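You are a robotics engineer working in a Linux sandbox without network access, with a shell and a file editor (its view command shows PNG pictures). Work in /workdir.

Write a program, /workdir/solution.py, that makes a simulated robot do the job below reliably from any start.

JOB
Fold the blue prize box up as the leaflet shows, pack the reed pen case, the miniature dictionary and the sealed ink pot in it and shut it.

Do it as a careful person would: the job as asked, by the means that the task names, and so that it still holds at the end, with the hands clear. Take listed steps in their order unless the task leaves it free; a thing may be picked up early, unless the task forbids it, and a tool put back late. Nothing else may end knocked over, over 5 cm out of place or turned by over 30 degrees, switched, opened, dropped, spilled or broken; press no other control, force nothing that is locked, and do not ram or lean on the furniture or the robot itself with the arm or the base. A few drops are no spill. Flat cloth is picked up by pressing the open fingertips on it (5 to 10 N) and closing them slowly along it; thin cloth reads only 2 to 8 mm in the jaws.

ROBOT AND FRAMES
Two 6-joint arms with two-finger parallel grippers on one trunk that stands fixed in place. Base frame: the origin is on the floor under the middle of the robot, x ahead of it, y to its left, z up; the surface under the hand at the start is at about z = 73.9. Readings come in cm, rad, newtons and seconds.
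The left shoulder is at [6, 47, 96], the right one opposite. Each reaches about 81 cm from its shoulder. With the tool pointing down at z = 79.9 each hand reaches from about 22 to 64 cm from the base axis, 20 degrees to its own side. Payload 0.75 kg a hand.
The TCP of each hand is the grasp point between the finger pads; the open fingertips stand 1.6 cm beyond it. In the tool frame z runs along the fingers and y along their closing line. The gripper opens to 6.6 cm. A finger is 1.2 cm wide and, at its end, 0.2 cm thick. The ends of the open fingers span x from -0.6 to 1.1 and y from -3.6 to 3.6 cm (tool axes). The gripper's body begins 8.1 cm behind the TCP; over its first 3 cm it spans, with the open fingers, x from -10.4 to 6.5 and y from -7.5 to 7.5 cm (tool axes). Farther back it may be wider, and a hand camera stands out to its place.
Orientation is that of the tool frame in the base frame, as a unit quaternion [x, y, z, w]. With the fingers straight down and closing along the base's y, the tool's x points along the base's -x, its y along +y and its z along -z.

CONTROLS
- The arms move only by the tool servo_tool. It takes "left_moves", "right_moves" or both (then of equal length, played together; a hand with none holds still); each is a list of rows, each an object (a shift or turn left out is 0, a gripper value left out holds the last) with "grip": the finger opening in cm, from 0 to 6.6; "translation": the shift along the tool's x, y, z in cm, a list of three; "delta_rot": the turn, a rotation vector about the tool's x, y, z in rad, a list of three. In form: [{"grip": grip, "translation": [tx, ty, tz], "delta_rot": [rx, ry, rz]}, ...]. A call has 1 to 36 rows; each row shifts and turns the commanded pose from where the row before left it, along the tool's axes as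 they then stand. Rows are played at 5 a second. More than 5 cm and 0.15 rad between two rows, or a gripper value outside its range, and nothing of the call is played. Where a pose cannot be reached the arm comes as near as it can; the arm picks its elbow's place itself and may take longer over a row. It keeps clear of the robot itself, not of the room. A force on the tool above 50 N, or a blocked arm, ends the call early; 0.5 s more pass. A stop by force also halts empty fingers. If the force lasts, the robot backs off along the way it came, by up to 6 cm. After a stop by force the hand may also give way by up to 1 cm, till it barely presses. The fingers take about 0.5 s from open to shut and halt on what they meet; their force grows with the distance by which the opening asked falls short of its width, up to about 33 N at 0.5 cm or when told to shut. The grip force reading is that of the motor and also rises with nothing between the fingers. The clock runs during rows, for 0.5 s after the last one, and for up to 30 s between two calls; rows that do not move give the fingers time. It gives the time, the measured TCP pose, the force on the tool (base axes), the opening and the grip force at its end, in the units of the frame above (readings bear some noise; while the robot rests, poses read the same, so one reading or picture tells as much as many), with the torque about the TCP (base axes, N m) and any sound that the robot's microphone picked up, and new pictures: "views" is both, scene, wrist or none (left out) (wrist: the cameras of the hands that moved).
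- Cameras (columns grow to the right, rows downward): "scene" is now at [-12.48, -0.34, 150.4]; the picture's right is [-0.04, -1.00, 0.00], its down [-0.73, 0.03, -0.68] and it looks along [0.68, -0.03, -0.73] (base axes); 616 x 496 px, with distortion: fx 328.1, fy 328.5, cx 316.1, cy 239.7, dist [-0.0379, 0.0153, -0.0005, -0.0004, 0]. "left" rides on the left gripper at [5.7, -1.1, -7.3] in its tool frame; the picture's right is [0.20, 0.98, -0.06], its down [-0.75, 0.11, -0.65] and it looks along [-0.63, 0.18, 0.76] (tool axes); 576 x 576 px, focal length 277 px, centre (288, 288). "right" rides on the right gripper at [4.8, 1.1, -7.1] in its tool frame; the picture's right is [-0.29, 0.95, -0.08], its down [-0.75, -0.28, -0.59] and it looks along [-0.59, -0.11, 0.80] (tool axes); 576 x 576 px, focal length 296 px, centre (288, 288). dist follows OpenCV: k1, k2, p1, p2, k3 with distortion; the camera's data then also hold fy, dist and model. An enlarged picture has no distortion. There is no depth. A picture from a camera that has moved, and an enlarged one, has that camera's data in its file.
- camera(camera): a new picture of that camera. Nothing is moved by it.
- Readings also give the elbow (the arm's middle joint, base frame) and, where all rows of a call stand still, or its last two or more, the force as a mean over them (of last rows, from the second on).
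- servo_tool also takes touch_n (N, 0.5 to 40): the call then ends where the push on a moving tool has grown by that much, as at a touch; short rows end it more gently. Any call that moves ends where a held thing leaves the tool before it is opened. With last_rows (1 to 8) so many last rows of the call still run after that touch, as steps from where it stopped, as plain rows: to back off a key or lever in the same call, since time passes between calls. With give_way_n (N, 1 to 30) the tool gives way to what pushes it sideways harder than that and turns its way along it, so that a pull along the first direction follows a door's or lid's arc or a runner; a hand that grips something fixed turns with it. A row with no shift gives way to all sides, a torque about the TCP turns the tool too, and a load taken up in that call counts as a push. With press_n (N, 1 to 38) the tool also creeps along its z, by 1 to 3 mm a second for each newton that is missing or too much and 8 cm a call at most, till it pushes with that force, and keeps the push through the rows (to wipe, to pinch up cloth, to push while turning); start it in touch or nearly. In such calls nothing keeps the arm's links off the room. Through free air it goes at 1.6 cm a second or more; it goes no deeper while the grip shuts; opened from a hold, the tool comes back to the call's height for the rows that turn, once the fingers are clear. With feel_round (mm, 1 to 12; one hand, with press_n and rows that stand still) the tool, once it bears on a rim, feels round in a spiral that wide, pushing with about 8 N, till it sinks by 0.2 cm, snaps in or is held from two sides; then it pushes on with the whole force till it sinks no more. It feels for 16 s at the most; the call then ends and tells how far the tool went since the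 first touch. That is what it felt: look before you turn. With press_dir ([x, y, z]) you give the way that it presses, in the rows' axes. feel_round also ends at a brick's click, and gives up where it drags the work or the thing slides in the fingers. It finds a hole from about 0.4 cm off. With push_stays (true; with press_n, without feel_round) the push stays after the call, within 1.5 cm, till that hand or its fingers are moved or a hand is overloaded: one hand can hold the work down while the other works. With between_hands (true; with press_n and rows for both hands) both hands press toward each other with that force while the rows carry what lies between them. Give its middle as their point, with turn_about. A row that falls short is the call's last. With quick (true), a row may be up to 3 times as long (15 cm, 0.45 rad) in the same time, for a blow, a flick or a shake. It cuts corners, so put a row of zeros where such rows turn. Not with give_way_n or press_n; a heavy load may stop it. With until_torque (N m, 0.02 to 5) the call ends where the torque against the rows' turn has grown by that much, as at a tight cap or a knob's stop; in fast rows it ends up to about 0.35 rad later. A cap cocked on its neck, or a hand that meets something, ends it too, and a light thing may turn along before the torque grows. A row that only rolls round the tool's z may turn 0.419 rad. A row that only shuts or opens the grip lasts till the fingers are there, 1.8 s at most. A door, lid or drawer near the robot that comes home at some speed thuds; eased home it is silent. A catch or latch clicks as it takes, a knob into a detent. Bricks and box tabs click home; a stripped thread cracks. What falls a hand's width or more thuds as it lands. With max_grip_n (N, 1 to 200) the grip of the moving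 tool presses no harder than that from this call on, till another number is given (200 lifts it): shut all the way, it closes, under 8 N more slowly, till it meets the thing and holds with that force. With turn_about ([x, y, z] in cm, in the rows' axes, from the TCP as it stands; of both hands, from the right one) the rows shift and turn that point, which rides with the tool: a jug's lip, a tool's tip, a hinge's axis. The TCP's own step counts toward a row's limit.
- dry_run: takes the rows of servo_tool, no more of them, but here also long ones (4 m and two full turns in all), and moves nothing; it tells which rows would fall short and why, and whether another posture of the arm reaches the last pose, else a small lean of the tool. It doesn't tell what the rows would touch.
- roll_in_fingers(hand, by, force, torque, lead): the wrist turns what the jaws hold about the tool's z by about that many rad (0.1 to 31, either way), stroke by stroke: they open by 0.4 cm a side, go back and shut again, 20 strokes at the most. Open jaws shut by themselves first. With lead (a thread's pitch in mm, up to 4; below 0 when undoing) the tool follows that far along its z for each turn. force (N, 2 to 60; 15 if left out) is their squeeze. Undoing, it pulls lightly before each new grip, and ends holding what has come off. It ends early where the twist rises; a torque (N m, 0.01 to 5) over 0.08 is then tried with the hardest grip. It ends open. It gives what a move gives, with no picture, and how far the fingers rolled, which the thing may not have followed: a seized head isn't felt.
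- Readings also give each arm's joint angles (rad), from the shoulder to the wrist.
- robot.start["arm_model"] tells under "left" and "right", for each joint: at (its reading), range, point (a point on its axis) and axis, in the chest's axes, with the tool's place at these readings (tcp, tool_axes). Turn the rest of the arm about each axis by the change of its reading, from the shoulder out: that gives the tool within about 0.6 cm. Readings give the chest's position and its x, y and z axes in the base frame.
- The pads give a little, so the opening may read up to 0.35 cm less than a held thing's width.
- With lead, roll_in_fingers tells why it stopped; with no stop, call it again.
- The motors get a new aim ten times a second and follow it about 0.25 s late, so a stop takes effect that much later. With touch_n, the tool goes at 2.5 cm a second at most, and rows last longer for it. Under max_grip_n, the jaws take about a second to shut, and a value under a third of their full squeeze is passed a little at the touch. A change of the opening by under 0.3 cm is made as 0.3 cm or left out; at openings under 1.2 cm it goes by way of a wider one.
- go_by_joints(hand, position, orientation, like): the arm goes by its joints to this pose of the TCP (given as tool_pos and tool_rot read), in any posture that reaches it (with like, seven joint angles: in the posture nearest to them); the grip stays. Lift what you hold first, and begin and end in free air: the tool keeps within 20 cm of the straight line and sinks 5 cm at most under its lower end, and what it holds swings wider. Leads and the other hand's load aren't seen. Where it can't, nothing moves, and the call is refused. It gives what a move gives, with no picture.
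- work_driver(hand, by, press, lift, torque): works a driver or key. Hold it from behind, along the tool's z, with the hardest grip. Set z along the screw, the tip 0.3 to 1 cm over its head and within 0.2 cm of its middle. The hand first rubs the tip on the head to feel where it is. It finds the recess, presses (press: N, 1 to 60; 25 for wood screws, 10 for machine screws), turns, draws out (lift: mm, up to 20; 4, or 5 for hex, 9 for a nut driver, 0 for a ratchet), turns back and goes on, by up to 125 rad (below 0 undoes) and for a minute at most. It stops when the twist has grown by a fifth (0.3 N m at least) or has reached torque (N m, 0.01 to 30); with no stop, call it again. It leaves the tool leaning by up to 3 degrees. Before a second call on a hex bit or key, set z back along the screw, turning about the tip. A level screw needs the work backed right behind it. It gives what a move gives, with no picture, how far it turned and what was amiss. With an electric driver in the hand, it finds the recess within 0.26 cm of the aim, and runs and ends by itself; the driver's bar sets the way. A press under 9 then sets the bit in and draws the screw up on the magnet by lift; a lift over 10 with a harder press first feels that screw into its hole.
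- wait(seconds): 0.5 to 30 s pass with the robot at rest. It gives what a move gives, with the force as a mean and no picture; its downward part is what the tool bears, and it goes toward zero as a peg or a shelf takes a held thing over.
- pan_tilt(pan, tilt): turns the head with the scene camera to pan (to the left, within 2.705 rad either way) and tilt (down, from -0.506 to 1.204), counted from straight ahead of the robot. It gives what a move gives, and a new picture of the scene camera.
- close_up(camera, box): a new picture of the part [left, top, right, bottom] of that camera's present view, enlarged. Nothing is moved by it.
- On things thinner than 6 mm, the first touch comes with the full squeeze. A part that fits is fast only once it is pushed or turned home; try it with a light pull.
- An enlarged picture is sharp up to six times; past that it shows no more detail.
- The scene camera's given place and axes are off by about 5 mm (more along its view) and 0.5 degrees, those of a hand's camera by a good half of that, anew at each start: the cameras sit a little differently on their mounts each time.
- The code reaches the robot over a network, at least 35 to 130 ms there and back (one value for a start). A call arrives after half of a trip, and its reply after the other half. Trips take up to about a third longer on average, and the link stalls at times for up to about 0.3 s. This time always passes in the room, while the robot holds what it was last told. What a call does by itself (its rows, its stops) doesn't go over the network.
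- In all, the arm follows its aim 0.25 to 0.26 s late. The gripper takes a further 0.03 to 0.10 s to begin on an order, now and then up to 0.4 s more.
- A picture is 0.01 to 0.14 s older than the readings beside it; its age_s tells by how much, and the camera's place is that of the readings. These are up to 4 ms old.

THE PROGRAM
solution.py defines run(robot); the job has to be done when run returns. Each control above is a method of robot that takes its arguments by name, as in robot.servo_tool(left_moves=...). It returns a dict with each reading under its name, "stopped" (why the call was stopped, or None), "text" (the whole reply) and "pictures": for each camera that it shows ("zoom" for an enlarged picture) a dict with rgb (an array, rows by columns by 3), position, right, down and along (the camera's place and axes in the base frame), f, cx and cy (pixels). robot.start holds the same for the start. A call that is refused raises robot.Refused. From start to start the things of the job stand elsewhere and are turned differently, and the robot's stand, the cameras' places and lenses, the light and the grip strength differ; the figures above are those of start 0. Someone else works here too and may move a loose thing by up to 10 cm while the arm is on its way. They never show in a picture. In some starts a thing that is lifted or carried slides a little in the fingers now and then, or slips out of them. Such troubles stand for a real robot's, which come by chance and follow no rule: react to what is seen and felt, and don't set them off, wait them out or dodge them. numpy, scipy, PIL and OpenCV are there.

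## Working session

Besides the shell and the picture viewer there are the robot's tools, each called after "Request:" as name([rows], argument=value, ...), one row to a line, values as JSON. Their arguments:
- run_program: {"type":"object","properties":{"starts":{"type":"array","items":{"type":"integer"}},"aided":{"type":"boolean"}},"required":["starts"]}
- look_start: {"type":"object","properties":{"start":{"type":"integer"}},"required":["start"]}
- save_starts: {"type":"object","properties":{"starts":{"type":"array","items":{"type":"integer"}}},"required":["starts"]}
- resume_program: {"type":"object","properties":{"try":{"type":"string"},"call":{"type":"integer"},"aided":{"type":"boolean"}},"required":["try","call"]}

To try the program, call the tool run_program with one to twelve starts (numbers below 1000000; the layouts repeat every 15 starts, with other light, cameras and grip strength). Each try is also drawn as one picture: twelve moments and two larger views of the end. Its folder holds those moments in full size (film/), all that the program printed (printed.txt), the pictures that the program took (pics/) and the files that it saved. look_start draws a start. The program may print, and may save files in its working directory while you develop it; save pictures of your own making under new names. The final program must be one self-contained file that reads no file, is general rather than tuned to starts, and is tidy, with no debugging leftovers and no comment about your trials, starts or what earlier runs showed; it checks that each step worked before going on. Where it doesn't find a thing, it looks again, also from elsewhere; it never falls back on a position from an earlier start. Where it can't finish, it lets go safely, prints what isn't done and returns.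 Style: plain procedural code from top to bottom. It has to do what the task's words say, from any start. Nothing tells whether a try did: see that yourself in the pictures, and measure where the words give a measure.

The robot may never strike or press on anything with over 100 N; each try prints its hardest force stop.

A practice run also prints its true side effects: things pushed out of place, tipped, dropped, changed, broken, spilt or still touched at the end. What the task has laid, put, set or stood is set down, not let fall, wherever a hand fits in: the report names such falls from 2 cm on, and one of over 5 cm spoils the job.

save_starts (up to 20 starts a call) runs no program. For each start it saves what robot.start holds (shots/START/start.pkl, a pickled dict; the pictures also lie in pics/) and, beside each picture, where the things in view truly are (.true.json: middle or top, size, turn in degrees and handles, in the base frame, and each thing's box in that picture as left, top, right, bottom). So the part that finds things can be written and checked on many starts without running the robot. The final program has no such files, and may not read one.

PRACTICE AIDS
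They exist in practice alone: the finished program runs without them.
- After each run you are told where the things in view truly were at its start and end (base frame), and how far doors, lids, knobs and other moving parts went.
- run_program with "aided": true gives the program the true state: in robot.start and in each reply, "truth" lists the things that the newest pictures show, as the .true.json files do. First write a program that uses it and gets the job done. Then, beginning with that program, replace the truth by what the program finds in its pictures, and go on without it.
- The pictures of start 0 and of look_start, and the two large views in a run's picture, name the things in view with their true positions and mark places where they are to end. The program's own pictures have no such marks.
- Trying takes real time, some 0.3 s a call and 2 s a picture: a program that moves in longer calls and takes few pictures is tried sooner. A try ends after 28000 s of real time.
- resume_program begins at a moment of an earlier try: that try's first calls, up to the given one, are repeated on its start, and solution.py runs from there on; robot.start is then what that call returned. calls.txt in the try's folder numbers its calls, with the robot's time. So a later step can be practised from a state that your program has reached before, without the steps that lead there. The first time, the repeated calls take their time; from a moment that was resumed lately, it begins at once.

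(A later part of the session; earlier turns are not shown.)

Request:
run_program(starts=[91,92,93,94,95,96,97,98,99,100])

```text
start 91: the program ran to its end; ended at 970 s after 458 calls; force stops 0; side effects: none; picture: runs/112_start91/film.png
truly, at the start (base frame, cm): blue prize box middle [43.1, -15.3, 74.6], turned -11.0 degrees; reed pen case middle [52.8, 30.1, 75.5], turned -13.0 degrees; blue prize box inside top [43.1, -15.1, 74.7], turned -11.0 degrees; miniature dictionary middle [60.3, -39.3, 75.7], turned -96.0 degrees; sealed ink pot middle [45.2, -38.2, 76.1], turned -104.0 degrees; blue prize box left back ear middle [34.2, -4.6, 74.6], turned to 0.0 degrees (shut 90.0, open 0.0); blue prize box left lid wing middle [36.8, 3.7, 74.6], turned to 0.0 degrees (shut 90.0, open 0.0); blue prize box back wall middle [44.8, -6.6, 74.6], turned to -0.0 degrees (shut 90.0, open 0.0); blue prize box lid middle [46.4, 1.5, 74.6], turned to -0.0 degrees (shut 90.0, open 0.0); blue prize box left side middle [32.4, -13.2, 74.6], turned to 0.0 degrees (shut 90.0, open 0.0); blue prize box lid flap middle [47.9, 9.2, 74.6], turned to 0.0 degrees (shut 90.0, open 0.0); blue prize box inner wall middle [40.4, -28.8, 74.6], turned to 0.0 degrees (shut 90.0, open 0.0); blue prize box wall top middle [40.9, -26.4, 74.6], turned to -0.0 degrees (shut 90.0, open 0.0); blue prize box front wall middle [41.3, -24.0, 74.6], turned to -0.0 degrees (shut 90.0, open 0.0); blue prize box right lid wing middle [56.0, -0.1, 74.6], turned to 0.0 degrees (shut 90.0, open 0.0); blue prize box left front ear middle [30.7, -22.1, 74.6], turned to -0.0 degrees (shut 90.0, open 0.0)
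truly, at the end (base frame, cm): blue prize box middle [38.5, -5.0, 74.6], turned 2.0 degrees; reed pen case middle [38.5, -0.6, 75.8], turned 2.0 degrees; blue prize box inside top [38.5, -4.9, 74.7], turned 2.0 degrees; blue prize box wall top middle [38.7, -11.4, 78.9], turned to 81.2 degrees (shut 90.0, open 0.0); blue prize box left front ear middle [32.8, -11.6, 76.7], turned to 89.5 degrees (shut 90.0, open 0.0); blue prize box front wall middle [38.7, -11.7, 76.7], turned to 89.4 degrees (shut 90.0, open 0.0); blue prize box inner wall middle [38.7, -11.0, 76.9], turned to 97.8 degrees (shut 90.0, open 0.0); blue prize box lid flap middle [38.7, -10.5, 76.6], turned to 84.5 degrees (shut 90.0, open 0.0); blue prize box left side middle [29.9, -5.3, 76.7], turned to 89.5 degrees (shut 90.0, open 0.0); blue prize box left lid wing middle [30.4, -4.8, 77.0], turned to 92.8 degrees (shut 90.0, open 0.0); blue prize box lid middle [38.5, -4.3, 78.6], turned to 95.1 degrees (shut 90.0, open 0.0)
truly, parts that move: blue prize box left back ear turns from 90 (shut) to 0 (open) degrees: 0 at the start, -23.9 to 147.9 on the way, 91.9 at the end; blue prize box left lid wing turns from 90 (shut) to 0 (open) degrees: 0 at the start, 0 to 159.2 on the way, 92.8 at the end; blue prize box back wall turns from 90 (shut) to 0 (open) degrees: -0 at the start, -0.5 to 90.6 on the way, 89 at the end; blue prize box lid turns from 90 (shut) to 0 (open) degrees: -0 at the start, -1.9 to 95.1 on the way, 95.1 at the end; blue prize box left side turns from 90 (shut) to 0 (open) degrees: 0 at the start, 0 to 144.6 on the way, 89.5 at the end; blue prize box lid flap turns from 90 (shut) to 0 (open) degrees: 0 at the start, -5.7 to 100.8 on the way, 84.5 at the end; blue prize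 box inner wall turns from 90 (shut) to 0 (open) degrees: 0 at the start, 0 to 123.9 on the way, 97.8 at the end; blue prize box wall top turns from 90 (shut) to 0 (open) degrees: -0 at the start, -0 to 86.4 on the way, 81.2 at the end
pack sealed ink pot: it is no longer there
The box is folded, packed and shut.

start 92: the program ran to its end; ended at 991 s after 471 calls; force stops 0; side effects: none; picture: runs/112_start92/film.png
truly, at the start (base frame, cm): blue prize box middle [44.9, -3.7, 73.3], turned -10.0 degrees; reed pen case middle [47.9, 38.5, 74.3], turned 14.0 degrees; blue prize box inside top [44.9, -3.5, 73.5], turned -10.0 degrees; miniature dictionary middle [58.4, -27.9, 74.6], turned -91.0 degrees; sealed ink pot middle [38.2, -31.2, 74.9], turned -74.0 degrees; blue prize box inner wall middle [42.5, -17.2, 73.3], turned to 0.0 degrees (shut 90.0, open 0.0); blue prize box wall top middle [42.9, -14.8, 73.3], turned to -0.0 degrees (shut 90.0, open 0.0); blue prize box left front ear middle [32.7, -10.7, 73.3], turned to -0.0 degrees (shut 90.0, open 0.0); blue prize box front wall middle [43.3, -12.4, 73.3], turned to -0.0 degrees (shut 90.0, open 0.0); blue prize box left back ear middle [35.7, 6.8, 73.3], turned to 0.0 degrees (shut 90.0, open 0.0); blue prize box left side middle [34.2, -1.8, 73.3], turned to 0.0 degrees (shut 90.0, open 0.0); blue prize box left lid wing middle [38.2, 15.2, 73.3], turned to 0.0 degrees (shut 90.0, open 0.0); blue prize box right front ear middle [53.9, -14.4, 73.3], turned to -0.0 degrees (shut 90.0, open 0.0); blue prize box back wall middle [46.4, 5.0, 73.3], turned to -0.0 degrees (shut 90.0, open 0.0); blue prize box lid middle [47.8, 13.2, 73.3], turned to -0.0 degrees (shut 90.0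, open 0.0); blue prize box right side middle [55.5, -5.6, 73.3], turned to 0.0 degrees (shut 90.0, open 0.0)
truly, at the end (base frame, cm): blue prize box middle [39.2, -6.4, 73.3], turned 1.0 degrees; reed pen case middle [39.2, -2.0, 74.6], turned 1.0 degrees; blue prize box inside top [39.2, -6.2, 73.5], turned 1.0 degrees; blue prize box wall top middle [39.3, -12.8, 77.7], turned to 82.7 degrees (shut 90.0, open 0.0); blue prize box front wall middle [39.3, -13.1, 75.5], turned to 89.4 degrees (shut 90.0, open 0.0); blue prize box inner wall middle [39.3, -12.4, 75.6], turned to 96.3 degrees (shut 90.0, open 0.0); blue prize box lid flap middle [39.3, -11.9, 75.3], turned to 83.8 degrees (shut 90.0, open 0.0); blue prize box left side middle [30.5, -6.6, 75.5], turned to 89.7 degrees (shut 90.0, open 0.0); blue prize box left lid wing middle [31.1, -6.1, 75.7], turned to 94.3 degrees (shut 90.0, open 0.0); blue prize box lid middle [39.1, -5.7, 77.3], turned to 95.7 degrees (shut 90.0, open 0.0)
truly, parts that move: blue prize box inner wall turns from 90 (shut) to 0 (open) degrees: 0 at the start, 0 to 124.2 on the way, 96.3 at the end; blue prize box wall top turns from 90 (shut) to 0 (open) degrees: -0 at the start, -0 to 87.6 on the way, 82.7 at the end; blue prize box left front ear turns from 90 (shut) to 0 (open) degrees: -0 at the start, -27.9 to 148.7 on the way, 89.5 at the end; blue prize box front wall turns from 90 (shut) to 0 (open) degrees: -0 at the start, -0.1 to 90.7 on the way, 89.4 at the end; blue prize box left back ear turns from 90 (shut) to 0 (open) degrees: 0 at the start, -27.9 to 146.7 on the way, 91.2 at the end; blue prize box left side turns from 90 (shut) to 0 (open) degrees: 0 at the start, 0 to 146.1 on the way, 89.7 at the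 end; blue prize box left lid wing turns from 90 (shut) to 0 (open) degrees: 0 at the start, 0 to 160.1 on the way, 94.3 at the end; blue prize box right front ear turns from 90 (shut) to 0 (open) degrees: -0 at the start, -25.7 to 147.6 on the way, 89.5 at the end
The box is folded, packed and shut.

start 93: the program ran to its end; ended at 1021 s after 502 calls; force stops 0; side effects: none; picture: runs/112_start93/film.png
truly, at the start (base frame, cm): blue prize box middle [44.5, -13.6, 74.5], turned 8.0 degrees; reed pen case middle [46.8, 25.6, 75.5], turned 26.0 degrees; blue prize box inside top [44.4, -13.4, 74.7], turned 8.0 degrees; miniature dictionary middle [60.0, -43.0, 75.7], turned -70.0 degrees; sealed ink pot middle [43.0, -34.9, 76.1], turned -120.0 degrees; blue prize box left lid wing middle [32.3, 2.2, 74.5], turned to 0.0 degrees (shut 90.0, open 0.0); blue prize box left back ear middle [32.5, -6.5, 74.5], turned to 0.0 degrees (shut 90.0, open 0.0); blue prize box lid middle [42.0, 3.3, 74.5], turned to -0.0 degrees (shut 90.0, open 0.0); blue prize box back wall middle [43.2, -4.9, 74.5], turned to -0.0 degrees (shut 90.0, open 0.0); blue prize box lid flap middle [40.9, 11.1, 74.5], turned to 0.0 degrees (shut 90.0, open 0.0); blue prize box left side middle [33.8, -15.2, 74.5], turned to 0.0 degrees (shut 90.0, open 0.0); blue prize box right lid wing middle [51.7, 5.0, 74.5], turned to 0.0 degrees (shut 90.0, open 0.0); blue prize box right back ear middle [53.9, -3.4, 74.5], turned to 0.0 degrees (shut 90.0, open 0.0); blue prize box inner wall middle [46.4, -27.2, 74.5], turned to 0.0 degrees (shut 90.0, open 0.0); blue prize box wall top middle [46.1, -24.8, 74.5], turned to -0.0 degrees (shut 90.0, open 0.0); blue prize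 box front wall middle [45.7, -22.4, 74.5], turned to -0.0 degrees (shut 90.0, open 0.0)
truly, at the end (base frame, cm): blue prize box middle [38.7, -5.4, 74.5], turned 2.0 degrees; reed pen case middle [39.2, -0.8, 75.8], turned 1.0 degrees; blue prize box inside top [38.7, -5.2, 74.7], turned 2.0 degrees; blue prize box wall top middle [39.0, -11.8, 78.9], turned to 83.6 degrees (shut 90.0, open 0.0); blue prize box left front ear middle [33.0, -12.0, 76.7], turned to 89.5 degrees (shut 90.0, open 0.0); blue prize box front wall middle [39.0, -12.1, 76.7], turned to 89.3 degrees (shut 90.0, open 0.0); blue prize box inner wall middle [39.0, -11.4, 76.8], turned to 95.4 degrees (shut 90.0, open 0.0); blue prize box lid flap middle [39.0, -10.9, 76.6], turned to 84.5 degrees (shut 90.0, open 0.0); blue prize box left side middle [30.1, -5.8, 76.7], turned to 89.5 degrees (shut 90.0, open 0.0); blue prize box left lid wing middle [30.6, -5.2, 77.0], turned to 92.7 degrees (shut 90.0, open 0.0); blue prize box lid middle [38.7, -4.7, 78.6], turned to 95.0 degrees (shut 90.0, open 0.0)
truly, parts that move: blue prize box left lid wing turns from 90 (shut) to 0 (open) degrees: 0 at the start, 0 to 158.1 on the way, 92.7 at the end; blue prize box left back ear turns from 90 (shut) to 0 (open) degrees: 0 at the start, -27.9 to 145.5 on the way, 90.3 at the end; blue prize box lid turns from 90 (shut) to 0 (open) degrees: -0 at the start, -1.9 to 95 on the way, 95 at the end; blue prize box back wall turns from 90 (shut) to 0 (open) degrees: -0 at the start, -1 to 90.6 on the way, 87.9 at the end; blue prize box lid flap turns from 90 (shut) to 0 (open) degrees: 0 at the start, -8.8 to 101 on the way, 84.5 at the end; blue prize box left side turns from 90 (shut) to 0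 (open) degrees: 0 at the start, 0 to 146.1 on the way, 89.5 at the end; blue prize box right lid wing turns from 90 (shut) to 0 (open) degrees: 0 at the start, 0 to 157.8 on the way, 92.9 at the end; blue prize box right back ear turns from 90 (shut) to 0 (open) degrees: 0 at the start, -18.1 to 148 on the way, 90.4 at the end
make room reed pen case: it is no longer there
The box is folded, packed and shut.

start 94: the program ran to its end; ended at 865 s after 371 calls; force stops 0; side effects: none; picture: runs/112_start94/film.png
truly, at the start (base frame, cm): blue prize box middle [43.6, -11.6, 74.1], turned 26.0 degrees; reed pen case middle [57.6, 34.8, 75.0], turned 16.0 degrees; blue prize box inside top [43.5, -11.5, 74.2], turned 26.0 degrees; miniature dictionary middle [52.2, -32.3, 75.3], turned -94.0 degrees; sealed ink pot middle [42.1, -37.6, 75.4], turned -116.0 degrees; blue prize box lid flap middle [32.7, 10.8, 74.1], turned to 0.0 degrees (shut 90.0, open 0.0); blue prize box lid middle [36.2, 3.8, 74.1], turned to -0.0 degrees (shut 90.0, open 0.0); blue prize box right lid wing middle [44.9, 8.3, 74.1], turned to 0.0 degrees (shut 90.0, open 0.0); blue prize box left lid wing middle [27.2, -0.2, 74.1], turned to 0.0 degrees (shut 90.0, open 0.0); blue prize box back wall middle [39.8, -3.7, 74.1], turned to -0.0 degrees (shut 90.0, open 0.0); blue prize box left front ear middle [37.8, -24.5, 74.1], turned to -0.0 degrees (shut 90.0, open 0.0); blue prize box right back ear middle [49.5, 0.9, 74.1], turned to 0.0 degrees (shut 90.0, open 0.0); blue prize box inner wall middle [49.6, -24.0, 74.1], turned to 0.0 degrees (shut 90.0, open 0.0); blue prize box left back ear middle [30.1, -8.5, 74.1], turned to 0.0 degrees (shut 90.0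, open 0.0); blue prize box wall top middle [48.5, -21.8, 74.1], turned to -0.0 degrees (shut 90.0, open 0.0); blue prize box front wall middle [47.4, -19.6, 74.1], turned to -0.0 degrees (shut 90.0, open 0.0)
truly, at the end (base frame, cm): blue prize box middle [39.9, -5.7, 74.1], turned 0.0 degrees; reed pen case middle [57.6, 34.8, 75.0], turned 16.0 degrees; blue prize box inside top [39.9, -5.6, 74.2], turned 0.0 degrees; miniature dictionary middle [52.3, -36.7, 75.3], turned -90.0 degrees; sealed ink pot middle [42.1, -37.6, 75.4], turned -116.0 degrees; blue prize box lid flap middle [39.9, 11.8, 86.7], turned to 0.4 degrees (shut 90.0, open 0.0); blue prize box wall top middle [39.9, -12.1, 78.4], turned to 83.9 degrees (shut 90.0, open 0.0); blue prize box left front ear middle [33.9, -12.1, 76.3], turned to 89.5 degrees (shut 90.0, open 0.0); blue prize box left lid wing middle [30.1, 8.2, 80.0], turned to 0.0 degrees (shut 90.0, open 0.0); blue prize box front wall middle [39.9, -12.4, 76.2], turned to 89.3 degrees (shut 90.0, open 0.0); blue prize box inner wall middle [39.9, -11.7, 76.3], turned to 95.1 degrees (shut 90.0, open 0.0); blue prize box lid middle [39.9, 8.1, 79.7], turned to 59.5 degrees (shut 90.0, open 0.0); blue prize box right front ear middle [45.9, -12.1, 76.3], turned to 89.5 degrees (shut 90.0, open 0.0); blue prize box left side middle [31.2, -5.7, 76.2], turned to 89.1 degrees (shut 90.0, open 0.0); blue prize box right lid wing middle [49.7, 8.2, 80.0], turned to 0.0 degrees (shut 90.0, open 0.0)
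truly, parts that move: blue prize box lid flap turns from 90 (shut) to 0 (open) degrees: 0 at the start, 0 to 0.5 on the way, 0.4 at the end; blue prize box lid turns from 90 (shut) to 0 (open) degrees: -0 at the start, -0.1 to 107.5 on the way, 59.5 at the end; blue prize box right lid wing turns from 90 (shut) to 0 (open) degrees: 0 at the start, 0 to 0 on the way, 0 at the end; blue prize box left lid wing turns from 90 (shut) to 0 (open) degrees: 0 at the start, 0 to 0 on the way, 0 at the end; blue prize box back wall turns from 90 (shut) to 0 (open) degrees: -0 at the start, -0.6 to 13.9 on the way, 2.7 at the end; blue prize box left front ear turns from 90 (shut) to 0 (open) degrees: -0 at the start, -26.6 to 149.3 on the way, 89.5 at the end; blue prize box right back ear turns from 90 (shut) to 0 (open) degrees: 0 at the start, -18.5 to 146.1 on the way, 86 at the end; blue prize box inner wall turns from 90 (shut) to 0 (open) degrees: 0 at the start, 0 to 124.1 on the way, 95.1 at the end
make room miniature dictionary: stopped in row 5 (right hand): the held thing left the tool; the commanded pose is now the measured one
Could not raise back. Not done: fold lid, pack things, shut box

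start 95: the program ran to its end; ended at 722 s after 419 calls; force stops 0; side effects: none; picture: runs/112_start95/film.png
truly, at the start (base frame, cm): blue prize box middle [46.7, -11.1, 74.7], turned 5.0 degrees; reed pen case middle [50.6, 27.3, 75.7], turned -39.0 degrees; blue prize box inside top [46.7, -10.9, 74.9], turned 5.0 degrees; miniature dictionary middle [51.7, -36.5, 75.8], turned -123.0 degrees; sealed ink pot middle [39.5, -40.1, 76.2], turned -124.0 degrees; blue prize box inner wall middle [47.9, -24.8, 74.7], turned to 0.0 degrees (shut 90.0, open 0.0); blue prize box left front ear middle [36.7, -21.1, 74.7], turned to -0.0 degrees (shut 90.0, open 0.0); blue prize box wall top middle [47.7, -22.3, 74.7], turned to -0.0 degrees (shut 90.0, open 0.0); blue prize box front wall middle [47.5, -19.9, 74.7], turned to -0.0 degrees (shut 90.0, open 0.0); blue prize box left lid wing middle [35.3, 5.4, 74.7], turned to 0.0 degrees (shut 90.0, open 0.0); blue prize box left side middle [35.9, -12.1, 74.7], turned to 0.0 degrees (shut 90.0, open 0.0); blue prize box left back ear middle [35.1, -3.3, 74.7], turned to 0.0 degrees (shut 90.0, open 0.0); blue prize box right front ear middle [58.3, -19.1, 74.7], turned to -0.0 degrees (shut 90.0, open 0.0); blue prize box lid middle [45.1, 6.0, 74.7], turned to -0.0 degrees (shut 90.0, open 0.0); blue prize box back wall middle [45.9, -2.3, 74.7], turned to -0.0 degrees (shut 90.0, open 0.0); blue prize box right side middle [57.4, -10.1, 74.7], turned to 0.0 degrees (shut 90.0, open 0.0)
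truly, at the end (base frame, cm): blue prize box middle [38.8, -8.9, 74.7], turned 0.0 degrees; reed pen case middle [50.6, 27.3, 75.7], turned -39.0 degrees; blue prize box inside top [38.8, -8.8, 74.9], turned 0.0 degrees; miniature dictionary middle [51.7, -36.5, 75.8], turned -123.0 degrees; sealed ink pot middle [39.5, -40.1, 76.2], turned -124.0 degrees; blue prize box inner wall middle [38.8, -22.7, 74.7], turned to 0.0 degrees (shut 90.0, open 0.0); blue prize box left front ear middle [28.0, -18.0, 75.2], turned to 0.1 degrees (shut 90.0, open 0.0); blue prize box wall top middle [38.8, -20.3, 74.7], turned to -0.0 degrees (shut 90.0, open 0.0); blue prize box front wall middle [38.8, -17.8, 74.7], turned to 0.0 degrees (shut 90.0, open 0.0); blue prize box lid flap middle [38.8, 16.0, 74.7], turned to -0.0 degrees (shut 90.0, open 0.0); blue prize box right front ear middle [49.6, -18.0, 74.8], turned to 1.3 degrees (shut 90.0, open 0.0); blue prize box left side middle [28.0, -8.9, 75.2], turned to 12.4 degrees (shut 90.0, open 0.0); blue prize box left lid wing middle [29.0, 8.5, 74.7], turned to 0.0 degrees (shut 90.0, open 0.0); blue prize box lid middle [38.8, 8.2, 74.7], turned to 0.0 degrees (shut 90.0, open 0.0)
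truly, parts that move: blue prize box inner wall turns from 90 (shut) to 0 (open) degrees: 0 at the start, 0 to 0.1 on the way, 0 at the end; blue prize box left front ear turns from 90 (shut) to 0 (open) degrees: -0 at the start, -0 to 0.1 on the way, 0.1 at the end; blue prize box wall top turns from 90 (shut) to 0 (open) degrees: -0 at the start, -0 to -0 on the way, -0 at the end; blue prize box front wall turns from 90 (shut) to 0 (open) degrees: -0 at the start, -0 to 0.1 on the way, 0 at the end; blue prize box left lid wing turns from 90 (shut) to 0 (open) degrees: 0 at the start, 0 to 0 on the way, 0 at the end; blue prize box left side turns from 90 (shut) to 0 (open) degrees: 0 at the start, 0 to 33.3 on the way, 12.4 at the end; blue prize box left back ear turns from 90 (shut) to 0 (open) degrees: 0 at the start, 0 to 0 on the way, -0 at the end; blue prize box right front ear turns from 90 (shut) to 0 (open) degrees: -0 at the start, -0 to 1.8 on the way, 1.3 at the end
Could not start fold far. Not done: fold sides, fold front, fold lid, pack things, shut box

start 96: the program ran to its end; ended at 928 s after 426 calls; force stops 0; side effects: none; picture: runs/112_start96/film.png
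truly, at the start (base frame, cm): blue prize box middle [40.3, -6.4, 74.6], turned 4.0 degrees; reed pen case middle [40.1, 31.8, 75.5], turned 10.0 degrees; blue prize box inside top [40.3, -6.2, 74.7], turned 4.0 degrees; miniature dictionary middle [50.1, -36.1, 75.8], turned -127.0 degrees; sealed ink pot middle [54.5, -25.7, 76.2], turned -128.0 degrees; blue prize box inner wall middle [41.3, -20.1, 74.6], turned to 0.0 degrees (shut 90.0, open 0.0); blue prize box wall top middle [41.1, -17.7, 74.6], turned to -0.0 degrees (shut 90.0, open 0.0); blue prize box front wall middle [40.9, -15.2, 74.6], turned to -0.0 degrees (shut 90.0, open 0.0); blue prize box right front ear middle [51.7, -14.7, 74.6], turned to -0.0 degrees (shut 90.0, open 0.0); blue prize box left front ear middle [30.2, -16.1, 74.6], turned to -0.0 degrees (shut 90.0, open 0.0); blue prize box right side middle [51.1, -5.7, 74.6], turned to 0.0 degrees (shut 90.0, open 0.0); blue prize box left side middle [29.6, -7.1, 74.6], turned to 0.0 degrees (shut 90.0, open 0.0); blue prize box left lid wing middle [29.4, 10.3, 74.6], turned to 0.0 degrees (shut 90.0, open 0.0); blue prize box left back ear middle [29.0, 1.6, 74.6], turned to 0.0 degrees (shut 90.0, open 0.0); blue prize box lid middle [39.2, 10.7, 74.6], turned to -0.0 degrees (shut 90.0, open 0.0); blue prize box back wall middle [39.7, 2.4, 74.6], turned to -0.0 degrees (shut 90.0, open 0.0)
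truly, at the end (base frame, cm): blue prize box middle [38.6, -6.4, 74.6], turned 0.0 degrees; reed pen case middle [38.6, -1.9, 75.8], turned -1.0 degrees; blue prize box inside top [38.6, -6.3, 74.7], turned 0.0 degrees; blue prize box wall top middle [38.6, -12.8, 78.9], turned to 83.1 degrees (shut 90.0, open 0.0); blue prize box front wall middle [38.6, -13.1, 76.7], turned to 89.3 degrees (shut 90.0, open 0.0); wooden spindle middle [43.6, -75.5, 83.5], turned -85.0 degrees; blue prize box inner wall middle [38.6, -12.4, 76.8], turned to 95.8 degrees (shut 90.0, open 0.0); blue prize box lid flap middle [38.6, -11.9, 76.5], turned to 83.9 degrees (shut 90.0, open 0.0); blue prize box left side middle [29.9, -6.4, 76.7], turned to 89.7 degrees (shut 90.0, open 0.0); wooden spindle middle [43.9, -80.0, 83.5], turned -85.0 degrees; blue prize box left lid wing middle [30.4, -5.9, 77.0], turned to 90.8 degrees (shut 90.0, open 0.0); blue prize box lid middle [38.6, -5.7, 78.6], turned to 95.6 degrees (shut 90.0, open 0.0)
truly, parts that move: blue prize box inner wall turns from 90 (shut) to 0 (open) degrees: 0 at the start, 0 to 125.7 on the way, 95.8 at the end; blue prize box wall top turns from 90 (shut) to 0 (open) degrees: -0 at the start, -0 to 86.7 on the way, 83.1 at the end; blue prize box front wall turns from 90 (shut) to 0 (open) degrees: -0 at the start, -0.1 to 90.7 on the way, 89.3 at the end; blue prize box right front ear turns from 90 (shut) to 0 (open) degrees: -0 at the start, -27.9 to 150.2 on the way, 89.5 at the end; blue prize box left front ear turns from 90 (shut) to 0 (open) degrees: -0 at the start, -27.6 to 146 on the way, 89.5 at the end; blue prize box right side turns from 90 (shut) to 0 (open) degrees: 0 at the start, 0 to 146.5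 on the way, 89.7 at the end; blue prize box left side turns from 90 (shut) to 0 (open) degrees: 0 at the start, 0 to 145.9 on the way, 89.7 at the end; blue prize box left lid wing turns from 90 (shut) to 0 (open) degrees: 0 at the start, 0 to 153.8 on the way, 90.8 at the end
The box is folded, packed and shut.

start 97: the program ran to its end; ended at 966 s after 437 calls; force stops 0; side effects: none; picture: runs/112_start97/film.png
truly, at the start (base frame, cm): blue prize box middle [44.2, -18.8, 75.0], turned 4.0 degrees; reed pen case middle [47.4, 19.0, 75.9], turned 10.0 degrees; blue prize box inside top [44.2, -18.6, 75.1], turned 4.0 degrees; miniature dictionary middle [53.6, -39.7, 76.2], turned -66.0 degrees; sealed ink pot middle [45.1, -41.8, 76.5], turned -88.0 degrees; blue prize box left lid wing middle [33.3, -2.0, 75.0], turned to 0.0 degrees (shut 90.0, open 0.0); blue prize box left front ear middle [34.0, -28.5, 75.0], turned to -0.0 degrees (shut 90.0, open 0.0); blue prize box inner wall middle [45.1, -32.5, 75.0], turned to 0.0 degrees (shut 90.0, open 0.0); blue prize box left back ear middle [32.9, -10.7, 75.0], turned to 0.0 degrees (shut 90.0, open 0.0); blue prize box wall top middle [45.0, -30.0, 75.0], turned to -0.0 degrees (shut 90.0, open 0.0); blue prize box front wall middle [44.8, -27.6, 75.0], turned to -0.0 degrees (shut 90.0, open 0.0); blue prize box lid middle [43.1, -1.7, 75.0], turned to -0.0 degrees (shut 90.0, open 0.0); blue prize box lid flap middle [42.6, 6.2, 75.0], turned to 0.0 degrees (shut 90.0, open 0.0); blue prize box back wall middle [43.6, -9.9, 75.0], turned to -0.0 degrees (shut 90.0, open 0.0); blue prize box left side middle [33.4, -19.5, 75.0], turned to 0.0 degrees (shut 90.0, open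 0.0); blue prize box right front ear middle [55.6, -27.1, 75.0], turned to -0.0 degrees (shut 90.0, open 0.0)
truly, at the end (base frame, cm): blue prize box middle [39.2, -5.9, 75.0], turned 2.0 degrees; reed pen case middle [39.4, -1.5, 76.2], turned 2.0 degrees; blue prize box inside top [39.2, -5.7, 75.1], turned 2.0 degrees; blue prize box wall top middle [39.4, -12.2, 79.3], turned to 83.3 degrees (shut 90.0, open 0.0); blue prize box front wall middle [39.4, -12.6, 77.2], turned to 89.3 degrees (shut 90.0, open 0.0); blue prize box inner wall middle [39.4, -11.8, 77.3], turned to 95.6 degrees (shut 90.0, open 0.0); blue prize box lid flap middle [39.4, -11.4, 76.9], turned to 83.8 degrees (shut 90.0, open 0.0); wooden spindle middle [26.9, -81.2, 83.4], turned -91.0 degrees; blue prize box left side middle [30.6, -6.2, 77.2], turned to 89.7 degrees (shut 90.0, open 0.0); blue prize box left lid wing middle [31.1, -5.6, 77.4], turned to 93.3 degrees (shut 90.0, open 0.0); blue prize box lid middle [39.2, -5.2, 79.0], turned to 95.7 degrees (shut 90.0, open 0.0)
truly, parts that move: blue prize box left lid wing turns from 90 (shut) to 0 (open) degrees: 0 at the start, 0 to 157.5 on the way, 93.3 at the end; blue prize box left front ear turns from 90 (shut) to 0 (open) degrees: -0 at the start, -14.5 to 147 on the way, 89.5 at the end; blue prize box inner wall turns from 90 (shut) to 0 (open) degrees: 0 at the start, 0 to 124.2 on the way, 95.6 at the end; blue prize box left back ear turns from 90 (shut) to 0 (open) degrees: 0 at the start, -14.5 to 144.9 on the way, 89.9 at the end; blue prize box wall top turns from 90 (shut) to 0 (open) degrees: -0 at the start, -0 to 87.1 on the way, 83.3 at the end; blue prize box front wall turns from 90 (shut) to 0 (open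) degrees: -0 at the start, -0.1 to 90.7 on the way, 89.3 at the end; blue prize box lid turns from 90 (shut) to 0 (open) degrees: -0 at the start, -0.2 to 95.7 on the way, 95.7 at the end; blue prize box lid flap turns from 90 (shut) to 0 (open) degrees: 0 at the start, -6.9 to 101.7 on the way, 83.8 at the end
The box is folded, packed and shut.

start 98: the program ran to its end; ended at 1080 s after 518 calls; force stops 0; side effects: none; picture: runs/112_start98/film.png
truly, at the start (base frame, cm): blue prize box middle [47.6, -10.0, 73.1], turned 17.0 degrees; reed pen case middle [47.5, 34.0, 74.1], turned -17.0 degrees; blue prize box inside top [47.5, -9.8, 73.3], turned 17.0 degrees; miniature dictionary middle [66.7, -18.4, 74.4], turned -54.0 degrees; sealed ink pot middle [54.6, -28.8, 74.6], turned -79.0 degrees; blue prize box left lid wing middle [33.2, 3.9, 73.1], turned to 0.0 degrees (shut 90.0, open 0.0); blue prize box left back ear middle [34.7, -4.6, 73.1], turned to 0.0 degrees (shut 90.0, open 0.0); blue prize box left front ear middle [39.8, -21.7, 73.1], turned to -0.0 degrees (shut 90.0, open 0.0); blue prize box lid middle [42.7, 6.4, 73.1], turned to -0.0 degrees (shut 90.0, open 0.0); blue prize box lid flap middle [40.5, 14.0, 73.1], turned to 0.0 degrees (shut 90.0, open 0.0); blue prize box left side middle [37.2, -13.1, 73.1], turned to 0.0 degrees (shut 90.0, open 0.0); blue prize box back wall middle [45.1, -1.5, 73.1], turned to -0.0 degrees (shut 90.0, open 0.0); blue prize box front wall middle [50.1, -18.4, 73.1], turned to -0.0 degrees (shut 90.0, open 0.0); blue prize box wall top middle [50.8, -20.8, 73.1], turned to -0.0 degrees (shut 90.0, open 0.0); blue prize box inner wall middle [51.5, -23.2, 73.1], turned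 to 0.0 degrees (shut 90.0, open 0.0); blue prize box right lid wing middle [52.0, 9.5, 73.1], turned to 0.0 degrees (shut 90.0, open 0.0)
truly, at the end (base frame, cm): blue prize box middle [40.1, -5.6, 73.1], turned 2.0 degrees; reed pen case middle [40.1, -1.4, 74.4], turned 0.0 degrees; blue prize box inside top [40.1, -5.4, 73.3], turned 2.0 degrees; blue prize box wall top middle [40.3, -12.0, 77.5], turned to 83.4 degrees (shut 90.0, open 0.0); blue prize box front wall middle [40.3, -12.3, 75.3], turned to 89.3 degrees (shut 90.0, open 0.0); blue prize box inner wall middle [40.3, -11.6, 75.4], turned to 95.5 degrees (shut 90.0, open 0.0); blue prize box lid flap middle [40.3, -11.1, 75.3], turned to 84.7 degrees (shut 90.0, open 0.0); blue prize box left side middle [31.4, -5.9, 75.3], turned to 89.5 degrees (shut 90.0, open 0.0); blue prize box left lid wing middle [31.9, -5.3, 75.6], turned to 92.0 degrees (shut 90.0, open 0.0)
truly, parts that move: blue prize box left lid wing turns from 90 (shut) to 0 (open) degrees: 0 at the start, 0 to 156.1 on the way, 92 at the end; blue prize box left back ear turns from 90 (shut) to 0 (open) degrees: 0 at the start, -23.1 to 147.9 on the way, 90.1 at the end; blue prize box left front ear turns from 90 (shut) to 0 (open) degrees: -0 at the start, -23.2 to 147.4 on the way, 89.5 at the end; blue prize box lid turns from 90 (shut) to 0 (open) degrees: -0 at the start, -0.1 to 94.9 on the way, 94.9 at the end; blue prize box lid flap turns from 90 (shut) to 0 (open) degrees: 0 at the start, -6.6 to 100.1 on the way, 84.7 at the end; blue prize box left side turns from 90 (shut) to 0 (open) degrees: 0 at the start, 0 to 144.2 on the way, 89.5 at the end; blue prize box back wall turns from 90 (shut) to 0 (open) degrees: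 -0 at the start, -0.5 to 90.6 on the way, 87.7 at the end; blue prize box front wall turns from 90 (shut) to 0 (open) degrees: -0 at the start, -0.1 to 90.8 on the way, 89.3 at the end
The box is folded, packed and shut.

start 99: the program ran to its end; ended at 948 s after 431 calls; force stops 0; side effects: none; picture: runs/112_start99/film.png
truly, at the start (base frame, cm): blue prize box middle [49.0, -7.7, 74.9], turned 4.0 degrees; reed pen case middle [56.9, 27.8, 75.9], turned -32.0 degrees; blue prize box inside top [48.9, -7.5, 75.1], turned 4.0 degrees; miniature dictionary middle [56.7, -33.8, 76.1], turned -91.0 degrees; sealed ink pot middle [30.9, -35.5, 76.4], turned -85.0 degrees; blue prize box left back ear middle [37.5, 0.3, 74.9], turned to 0.0 degrees (shut 90.0, open 0.0); blue prize box left lid wing middle [37.9, 8.9, 74.9], turned to 0.0 degrees (shut 90.0, open 0.0); blue prize box left front ear middle [38.9, -17.5, 74.9], turned to -0.0 degrees (shut 90.0, open 0.0); blue prize box left side middle [38.2, -8.5, 74.9], turned to 0.0 degrees (shut 90.0, open 0.0); blue prize box back wall middle [48.3, 1.1, 74.9], turned to -0.0 degrees (shut 90.0, open 0.0); blue prize box lid middle [47.7, 9.4, 74.9], turned to -0.0 degrees (shut 90.0, open 0.0); blue prize box inner wall middle [50.0, -21.4, 74.9], turned to 0.0 degrees (shut 90.0, open 0.0); blue prize box wall top middle [49.8, -19.0, 74.9], turned to -0.0 degrees (shut 90.0, open 0.0); blue prize box front wall middle [49.6, -16.5, 74.9], turned to -0.0 degrees (shut 90.0, open 0.0); blue prize box lid flap middle [47.1, 17.2, 74.9], turned to 0.0 degrees (shut 90.0, open 0.0); blue prize box right lid wing middle [57.4, 10.4, 74.9], turned to 0.0 degrees (shut 90.0,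 open 0.0)
truly, at the end (base frame, cm): blue prize box middle [39.6, -6.1, 74.9], turned 0.0 degrees; reed pen case middle [40.1, -1.6, 76.2], turned -1.0 degrees; blue prize box inside top [39.6, -5.9, 75.1], turned 0.0 degrees; blue prize box wall top middle [39.6, -12.5, 79.3], turned to 87.0 degrees (shut 90.0, open 0.0); blue prize box left front ear middle [33.7, -12.5, 77.1], turned to 89.5 degrees (shut 90.0, open 0.0); blue prize box front wall middle [39.6, -12.8, 77.1], turned to 89.3 degrees (shut 90.0, open 0.0); blue prize box inner wall middle [39.6, -12.1, 77.2], turned to 92.1 degrees (shut 90.0, open 0.0); blue prize box lid flap middle [39.6, -11.6, 76.9], turned to 84.1 degrees (shut 90.0, open 0.0); blue prize box left side middle [30.9, -6.2, 77.1], turned to 89.6 degrees (shut 90.0, open 0.0); blue prize box left lid wing middle [31.5, -5.7, 77.3], turned to 91.8 degrees (shut 90.0, open 0.0); blue prize box lid middle [39.6, -5.4, 79.0], turned to 95.4 degrees (shut 90.0, open 0.0)
truly, parts that move: blue prize box left back ear turns from 90 (shut) to 0 (open) degrees: 0 at the start, -29 to 146.4 on the way, 91 at the end; blue prize box left lid wing turns from 90 (shut) to 0 (open) degrees: 0 at the start, 0 to 156.4 on the way, 91.8 at the end; blue prize box left front ear turns from 90 (shut) to 0 (open) degrees: -0 at the start, -29.1 to 147.2 on the way, 89.5 at the end; blue prize box left side turns from 90 (shut) to 0 (open) degrees: 0 at the start, 0 to 146.8 on the way, 89.6 at the end; blue prize box back wall turns from 90 (shut) to 0 (open) degrees: -0 at the start, -0.4 to 90.6 on the way, 88.4 at the end; blue prize box lid turns from 90 (shut) to 0 (open) degrees: -0 at the start, -0.5 to 95.4 on the way, 95.4 at the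 end; blue prize box inner wall turns from 90 (shut) to 0 (open) degrees: 0 at the start, 0 to 124.6 on the way, 92.1 at the end; blue prize box wall top turns from 90 (shut) to 0 (open) degrees: -0 at the start, -0 to 90.8 on the way, 87 at the end
The box is folded, packed and shut.

start 100: the program ran to its end; ended at 1168 s after 566 calls; force stops 0; side effects: none; picture: runs/112_start100/film.png
truly, at the start (base frame, cm): blue prize box middle [42.3, -16.5, 74.7], turned -9.0 degrees; reed pen case middle [52.0, 20.1, 75.7], turned -10.0 degrees; blue prize box inside top [42.3, -16.4, 74.9], turned -9.0 degrees; miniature dictionary middle [60.5, -35.7, 75.9], turned -59.0 degrees; sealed ink pot middle [34.9, -35.3, 76.2], turned -122.0 degrees; blue prize box left lid wing middle [35.3, 2.2, 74.7], turned to 0.0 degrees (shut 90.0, open 0.0); blue prize box left back ear middle [33.0, -6.2, 74.7], turned to 0.0 degrees (shut 90.0, open 0.0); blue prize box lid middle [44.9, 0.4, 74.7], turned to -0.0 degrees (shut 90.0, open 0.0); blue prize box back wall middle [43.7, -7.8, 74.7], turned to -0.0 degrees (shut 90.0, open 0.0); blue prize box lid flap middle [46.2, 8.2, 74.7], turned to 0.0 degrees (shut 90.0, open 0.0); blue prize box left side middle [31.6, -14.9, 74.7], turned to 0.0 degrees (shut 90.0, open 0.0); blue prize box right lid wing middle [54.7, -0.8, 74.7], turned to 0.0 degrees (shut 90.0, open 0.0); blue prize box right back ear middle [54.3, -9.5, 74.7], turned to 0.0 degrees (shut 90.0, open 0.0); blue prize box inner wall middle [40.2, -30.1, 74.7], turned to 0.0 degrees (shut 90.0, open 0.0); blue prize box wall top middle [40.6, -27.7, 74.7], turned to -0.0 degrees (shut 90.0, open 0.0); blue prize box left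 front ear middle [30.2, -23.8, 74.7], turned to -0.0 degrees (shut 90.0, open 0.0)
truly, at the end (base frame, cm): blue prize box middle [39.1, -5.4, 74.7], turned 1.0 degrees; reed pen case middle [39.1, -1.0, 76.0], turned 1.0 degrees; blue prize box inside top [39.1, -5.2, 74.9], turned 1.0 degrees; blue prize box wall top middle [39.2, -11.7, 79.1], turned to 86.9 degrees (shut 90.0, open 0.0); blue prize box front wall middle [39.2, -12.1, 76.9], turned to 89.3 degrees (shut 90.0, open 0.0); blue prize box inner wall middle [39.2, -11.3, 77.0], turned to 92.1 degrees (shut 90.0, open 0.0); blue prize box lid flap middle [39.2, -10.9, 76.8], turned to 84.2 degrees (shut 90.0, open 0.0); blue prize box left side middle [30.4, -5.5, 76.9], turned to 89.6 degrees (shut 90.0, open 0.0); blue prize box left lid wing middle [31.0, -5.0, 77.2], turned to 95.0 degrees (shut 90.0, open 0.0); blue prize box lid middle [39.1, -4.7, 78.8], turned to 95.3 degrees (shut 90.0, open 0.0)
truly, parts that move: blue prize box left lid wing turns from 90 (shut) to 0 (open) degrees: 0 at the start, 0 to 163 on the way, 95 at the end; blue prize box left back ear turns from 90 (shut) to 0 (open) degrees: 0 at the start, -27.9 to 145.7 on the way, 89.6 at the end; blue prize box lid turns from 90 (shut) to 0 (open) degrees: -0 at the start, -0.8 to 95.3 on the way, 95.3 at the end; blue prize box back wall turns from 90 (shut) to 0 (open) degrees: -0 at the start, -0.4 to 90.6 on the way, 87.6 at the end; blue prize box lid flap turns from 90 (shut) to 0 (open) degrees: 0 at the start, -9.9 to 101.5 on the way, 84.2 at the end; blue prize box left side turns from 90 (shut) to 0 (open) degrees: 0 at the start, 0 to 146.4 on the way, 89.6 at the end; blue prize box right lid wing turns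 from 90 (shut) to 0 (open) degrees: 0 at the start, 0 to 159.6 on the way, 93.4 at the end; blue prize box right back ear turns from 90 (shut) to 0 (open) degrees: 0 at the start, -12.1 to 148.5 on the way, 89.7 at the end
The box is folded, packed and shut.
```

```bash
cd /workdir; cat dev/hands.py; sed -n 1,135p dev/fold.py
```

```text
from things import *
# ---------------------------------------------------------------- working at the box

OTHER = {'left': 'right', 'right': 'left'}


class GiveUp(Exception):
    pass


def persist(step, *args):
    """Repeats a step till it tells that it has worked."""
    what = ' '.join([step.__name__, *(a for a in args if isinstance(a, str))]).replace('_', ' ')
    troubled = False
    for _ in range(8):
        try:
            if troubled:
                let_go()
                S['moved'] = {**{name: (max(a - 16, min(a, 0)), a + 16) for name, a in S['angles'].items() if name not in S['locked']}, **S['moved']}
                inspect()
            troubled = False
            if step(*args):
                return
        except (RuntimeError, S['robot'].Refused) as trouble:
            print(f'{what}: {trouble}')
            troubled = True
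    raise GiveUp(what)


def let_go():
    """Takes all force off, puts back what a hand still carries, and draws the hands away."""
    wait(1)
    S['gripped'] = False
    for h, arm in ARM.items():
        origin, arm['load'] = arm['load'], None
        if origin is not None and width_of(h) > 1.5:
            travel({h: key(origin)}, within=9)
        if arm['post'] not in ('aside', *RESTS):
            here, width = tip_of(h), width_of(h) + 1.5
            move({h: [here] + [key(here, width)] * 3 + [here @ pose(None, -5 * Z)]}, step=1, max_grip_n=200)
    rest()


def boxed(point):
    """A waypoint of the box's frame in the base frame."""
    tip, grip, push = as_key(point)
    return key(S['box'] @ tip, grip, S['box'][:3, :3] @ push)


def work(paths, step=2.5, **options):
    move({h: [boxed(point) for point in path] for h, path in paths.items()}, step, **options)


def reach(points, height=None, within=0.25):
    """Takes hands to waypoints at the box; unless the other hand holds it, sees that it is still there."""
    height = height or clear_height()
    if any(ARM[h]['push'].any() for h in SIDE if h not in points):
        return travel({h: boxed(point) for h, point in points.items()}, height, within)
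    travel({h: key(raised(boxed(point)[0], height), point[1]) for h, point in points.items()}, height, 9)
    if look() < 3:
        work({h: [point] for h, point in points.items()}, within=within)
        if look() < 0.5:
            return
    raise RuntimeError('the box has moved')


def aside(*hands):
    goals = {h: boxed(pose(aim(-90 * SIDE[h], 15, 180), (-3, 4 + 24 * SIDE[h], 11))) for h in hands
             if ARM[h]['post'] not in ('aside', RESTS[0])}
    if goals:
        travel(goals, within=9)
    for h in goals:
        ARM[h]['post'] = 'aside'


def expect(**creases):
    """Notes the creases about to move, with the least, the likely and the largest angle that each may then have."""
    S['angles'].update({name: likely for name, (_, likely, _) in creases.items()})
    S['moved'] = {name: (low, high) for name, (low, _, high) in creases.items()}


def inspect(*hands):
    """Takes these hands out of the view and measures the creases that have moved."""
    aside(*hands)
    look(**S['moved'])
    S['moved'] = {}
    return S['angles']


def hold(h, v, R, force=22):
    """Pins the card down with the closed fingertips."""
    if ARM[h]['post'] != v:
        inspect(OTHER[h])
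        reach({h: key(pose(R, (0, v, 1.5)), 0)}, within=0.4)
        work({h: [pose(R, (0, v, 0.6)), *(key(pose(R, (0, v, 0.35)), push=-k * force * Z) for k in (0.4, 0.8, 1))]}, 0.3)
        look()
        ARM[h]['post'] = v


from pack import *
# ---------------------------------------------------------------- folding

UPRIGHT = aim(0, 0, 0)
STARTS = {  # from crease to edge, place along the crease, the hand's heading, span, press, roll
    'near': (4.32, -4.8, 90, 5.6, 28, 32),
    'far': (4.32, -4.8, 90, 5.6, 30, 32),
    'top': (4.79, 0, 0, 6.2, 28, 42)}
SQUEEZES = (20, 14, 22, 11)
FLOOR_HOLD = (4.8, aim(-80, 28, 180))
RIMS = {  # turn of the box, place along the crease, distance from it, the fingers' angle to it, bend
    'far_wing': (14, 19.6, 2.6, 12, 128),
    'near_wing': (-14, 19.6, 2.6, 18, 128),
    'flap': (-14, 0, 1.3, 110, 101)}


def on_table(place, turn=0):
    return pose(rz(np.radians(turn)), (*place, S['box'][2, 3]))


def slide_blank(target):
    """At each end of the blank one fingertip rides on the card, which keeps the other on its edge and off the table."""
    def hooks(share, out, z, down=0, inward=0):
        B, keys = between(S['box'], target, share), {}
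        for h, name, length in (('right', 'inner', 4.12), ('left', 'flap', 3.53)):
            C = crease_frame(name)
            tip = leaned(h, B @ pad(C, tilted(C, 7), length + out, z, 1.8), B[:3, 1])
            keys[h] = key(inv(S['box']) @ tip, 1.8, -down * Z - inward * SIDE[h] * Y)
        return keys

    reach(hooks(0, 0.8, 1.4), within=0.25)
    way = [hooks(0, 0.8, 0.5), hooks(0, 0.8, HALF, 7), hooks(0, 0, HALF, 9, 2), hooks(0, 0, HALF, 13, 3)]
    way += [hooks(share, 0, HALF, 13, 7.5) for share in (0, 0.25, 0.5, 0.75, 1, 1)]
    way += [hooks(1, 0, HALF, 7), hooks(1, 0.5, HALF, 2), hooks(1, 0.8, 2)]
    work({h: [keys[h] for keys in way] for h in SIDE}, 0.5)
    S['box'] = target


def take_box_to(target, u):
    """The right hand grips the front wall at u, unless it holds it already, and slides the box by it."""
    if not S['gripped']:
        on_wall = pose(UPRIGHT, (u, -6.32, 2.8))
        reach({'right': key(on_wall, 3.5)})
        work({'right': [key(on_wall, 0.5)] * 5}, max_grip_n=20)
    here = ARM['right']['goal']
    move({'right': [here] * 2 + [target @ inv(S['box']) @ here] * 2}, 0.8, turn=0.04)
    S.update(box=target, gripped=True)


def let_wall_go():
    here, S['gripped'] = ARM['right']['goal'], False
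    move({'right': [here] * 3 + [key(here, 3.5)] * 3 + [raised(here, 7)]}, max_grip_n=200)


def slide_box(place, within=2.5):
    """Brings the box to where the arms reach the next piece of work well."""
    if S['gripped'] or apart(S['box'], on_table(place)) > within:
        if S['locked']:
            take_box_to(on_table(place), 0)
            let_wall_go()
        else:
            slide_blank(on_table(place))
        inspect(*SIDE)
    return apart(S['box'], on_table(place)) <= within


def crease_frame(name, along=0):
    """On a flat crease: x toward the panel's free edge, z up."""
    _, point, axis, _ = PANELS[name]
    axis = np.array([*axis, 0.])
    return pose(np.stack([np.cross(Z, axis), -axis, Z], 1), np.array([*point, 0.]) + along * abs(axis))


def pad(C, R, x, z, width):
    """The pose that has the tip of the outer finger's pad at x, z of a crease's frame; with the width negative, the inner's."""
    return pose(R, apply(C, [x, 0, z]) - np.sign(R[:, 1] @ C[:3, 0]) * R[:, 1] * width / 2)


def tilted(C, tilt, R=UPRIGHT):
    return rotm(np.radians(tilt) * C[:3, 1]) @ R


def outer_spot(name, v, **angles):
    """Where a spot on a panel's outer face goes, as x, z in the frame of the front or back crease."""
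    p = apply(frames(angles)[name], [0, v, -HALF])
    return np.array([p[1] * np.sign(v) - 6.65, p[2]])


def is_started(name):
    return S['angles'][name] + S['angles']['inner'] * (name == 'top') > 9


def start_fold(name):
    """One fingertip presses on the card behind the crease, the other squeezes the edge, and the hand rolls."""
    if is_started(name):
        return True
    h, (length, along, heading, span, press, roll) = 'right', STARTS[name]
    C = crease_frame(name, along)

    def at(tilt, z, grip, force, out=0):
        return key(pad(C, tilted(C, tilt, aim(heading, 0)), length - span - 0.1 + out, z, 0.2 - span), grip, -force * Z)

    persist(slide_box, WORK, 1.7 if along else 3)
    aside(OTHER[h])
    reach({h: at(6, 1.5, 6.6, 0, 0.5 * span - 2.6)}, within=0.15)
    expect(**{name: (0, 19, 38)})
    landing = [at(6, z, 6.6, force, 0.5 * span - 2.6) for z, force in ((0.85, 0), (0.5, 2))]
    work({h: landing + [at(6, 0.45, span, force) for force in (2, 2, 2, 10, 20, press)]}, 0.3)
    for tilt in range(5, -2, -1):
        work({h: [at(tilt, max(0.1 * tilt - 0.15, HALF), span, press)]})
        inner_tip_bears = (S['box'] @ C)[:3, 1] @ S['reply'][h + '_ft_torque'] > -0.05
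        if inner_tip_bears and tilt < 5:
            break
    S['tries'][name] += 1
    squeeze = SQUEEZES[(S['tries'][name] - 1) % len(SQUEEZES)]
    work({h: [at(tilt - less, HALF, 3, press) for less in (0, 0, 0.5, 1, 1.5, 2)]}, max_grip_n=squeeze)
    tilt -= 2
    for last, limit, relief in ((-10, 22, 0), (-16, 16, 1), (-23, 13, 3), (-roll, 10, 5)):
        press -= relief
        work({h: [at(a, 0.2, 3, press) for a in range(last, tilt, 3)][::-1]}, max_grip_n=min(squeeze, limit))
        tilt = last
        if width_of(h) < span - 1.2:
            break
    move({h: [key(tip_of(h), 3, -press * k * Z) for k in (0.7, 0.4)] + [key(tip_of(h), width_of(h) + 0.4)] * 2})
    move({h: [raised(tip_of(h), 4)]}, 0.7, max_grip_n=200)
    inspect(h)
    return is_started(name)


def note_rest(name, want):
    """Adds to a crease's next bend what its angle lacks."""
    if S['angles'][name] > want - 25:
        S['extra'][name] = min(S['extra'][name] + (want - S['angles'][name]) / 0.8, 18)
    return S['angles'][name]
```

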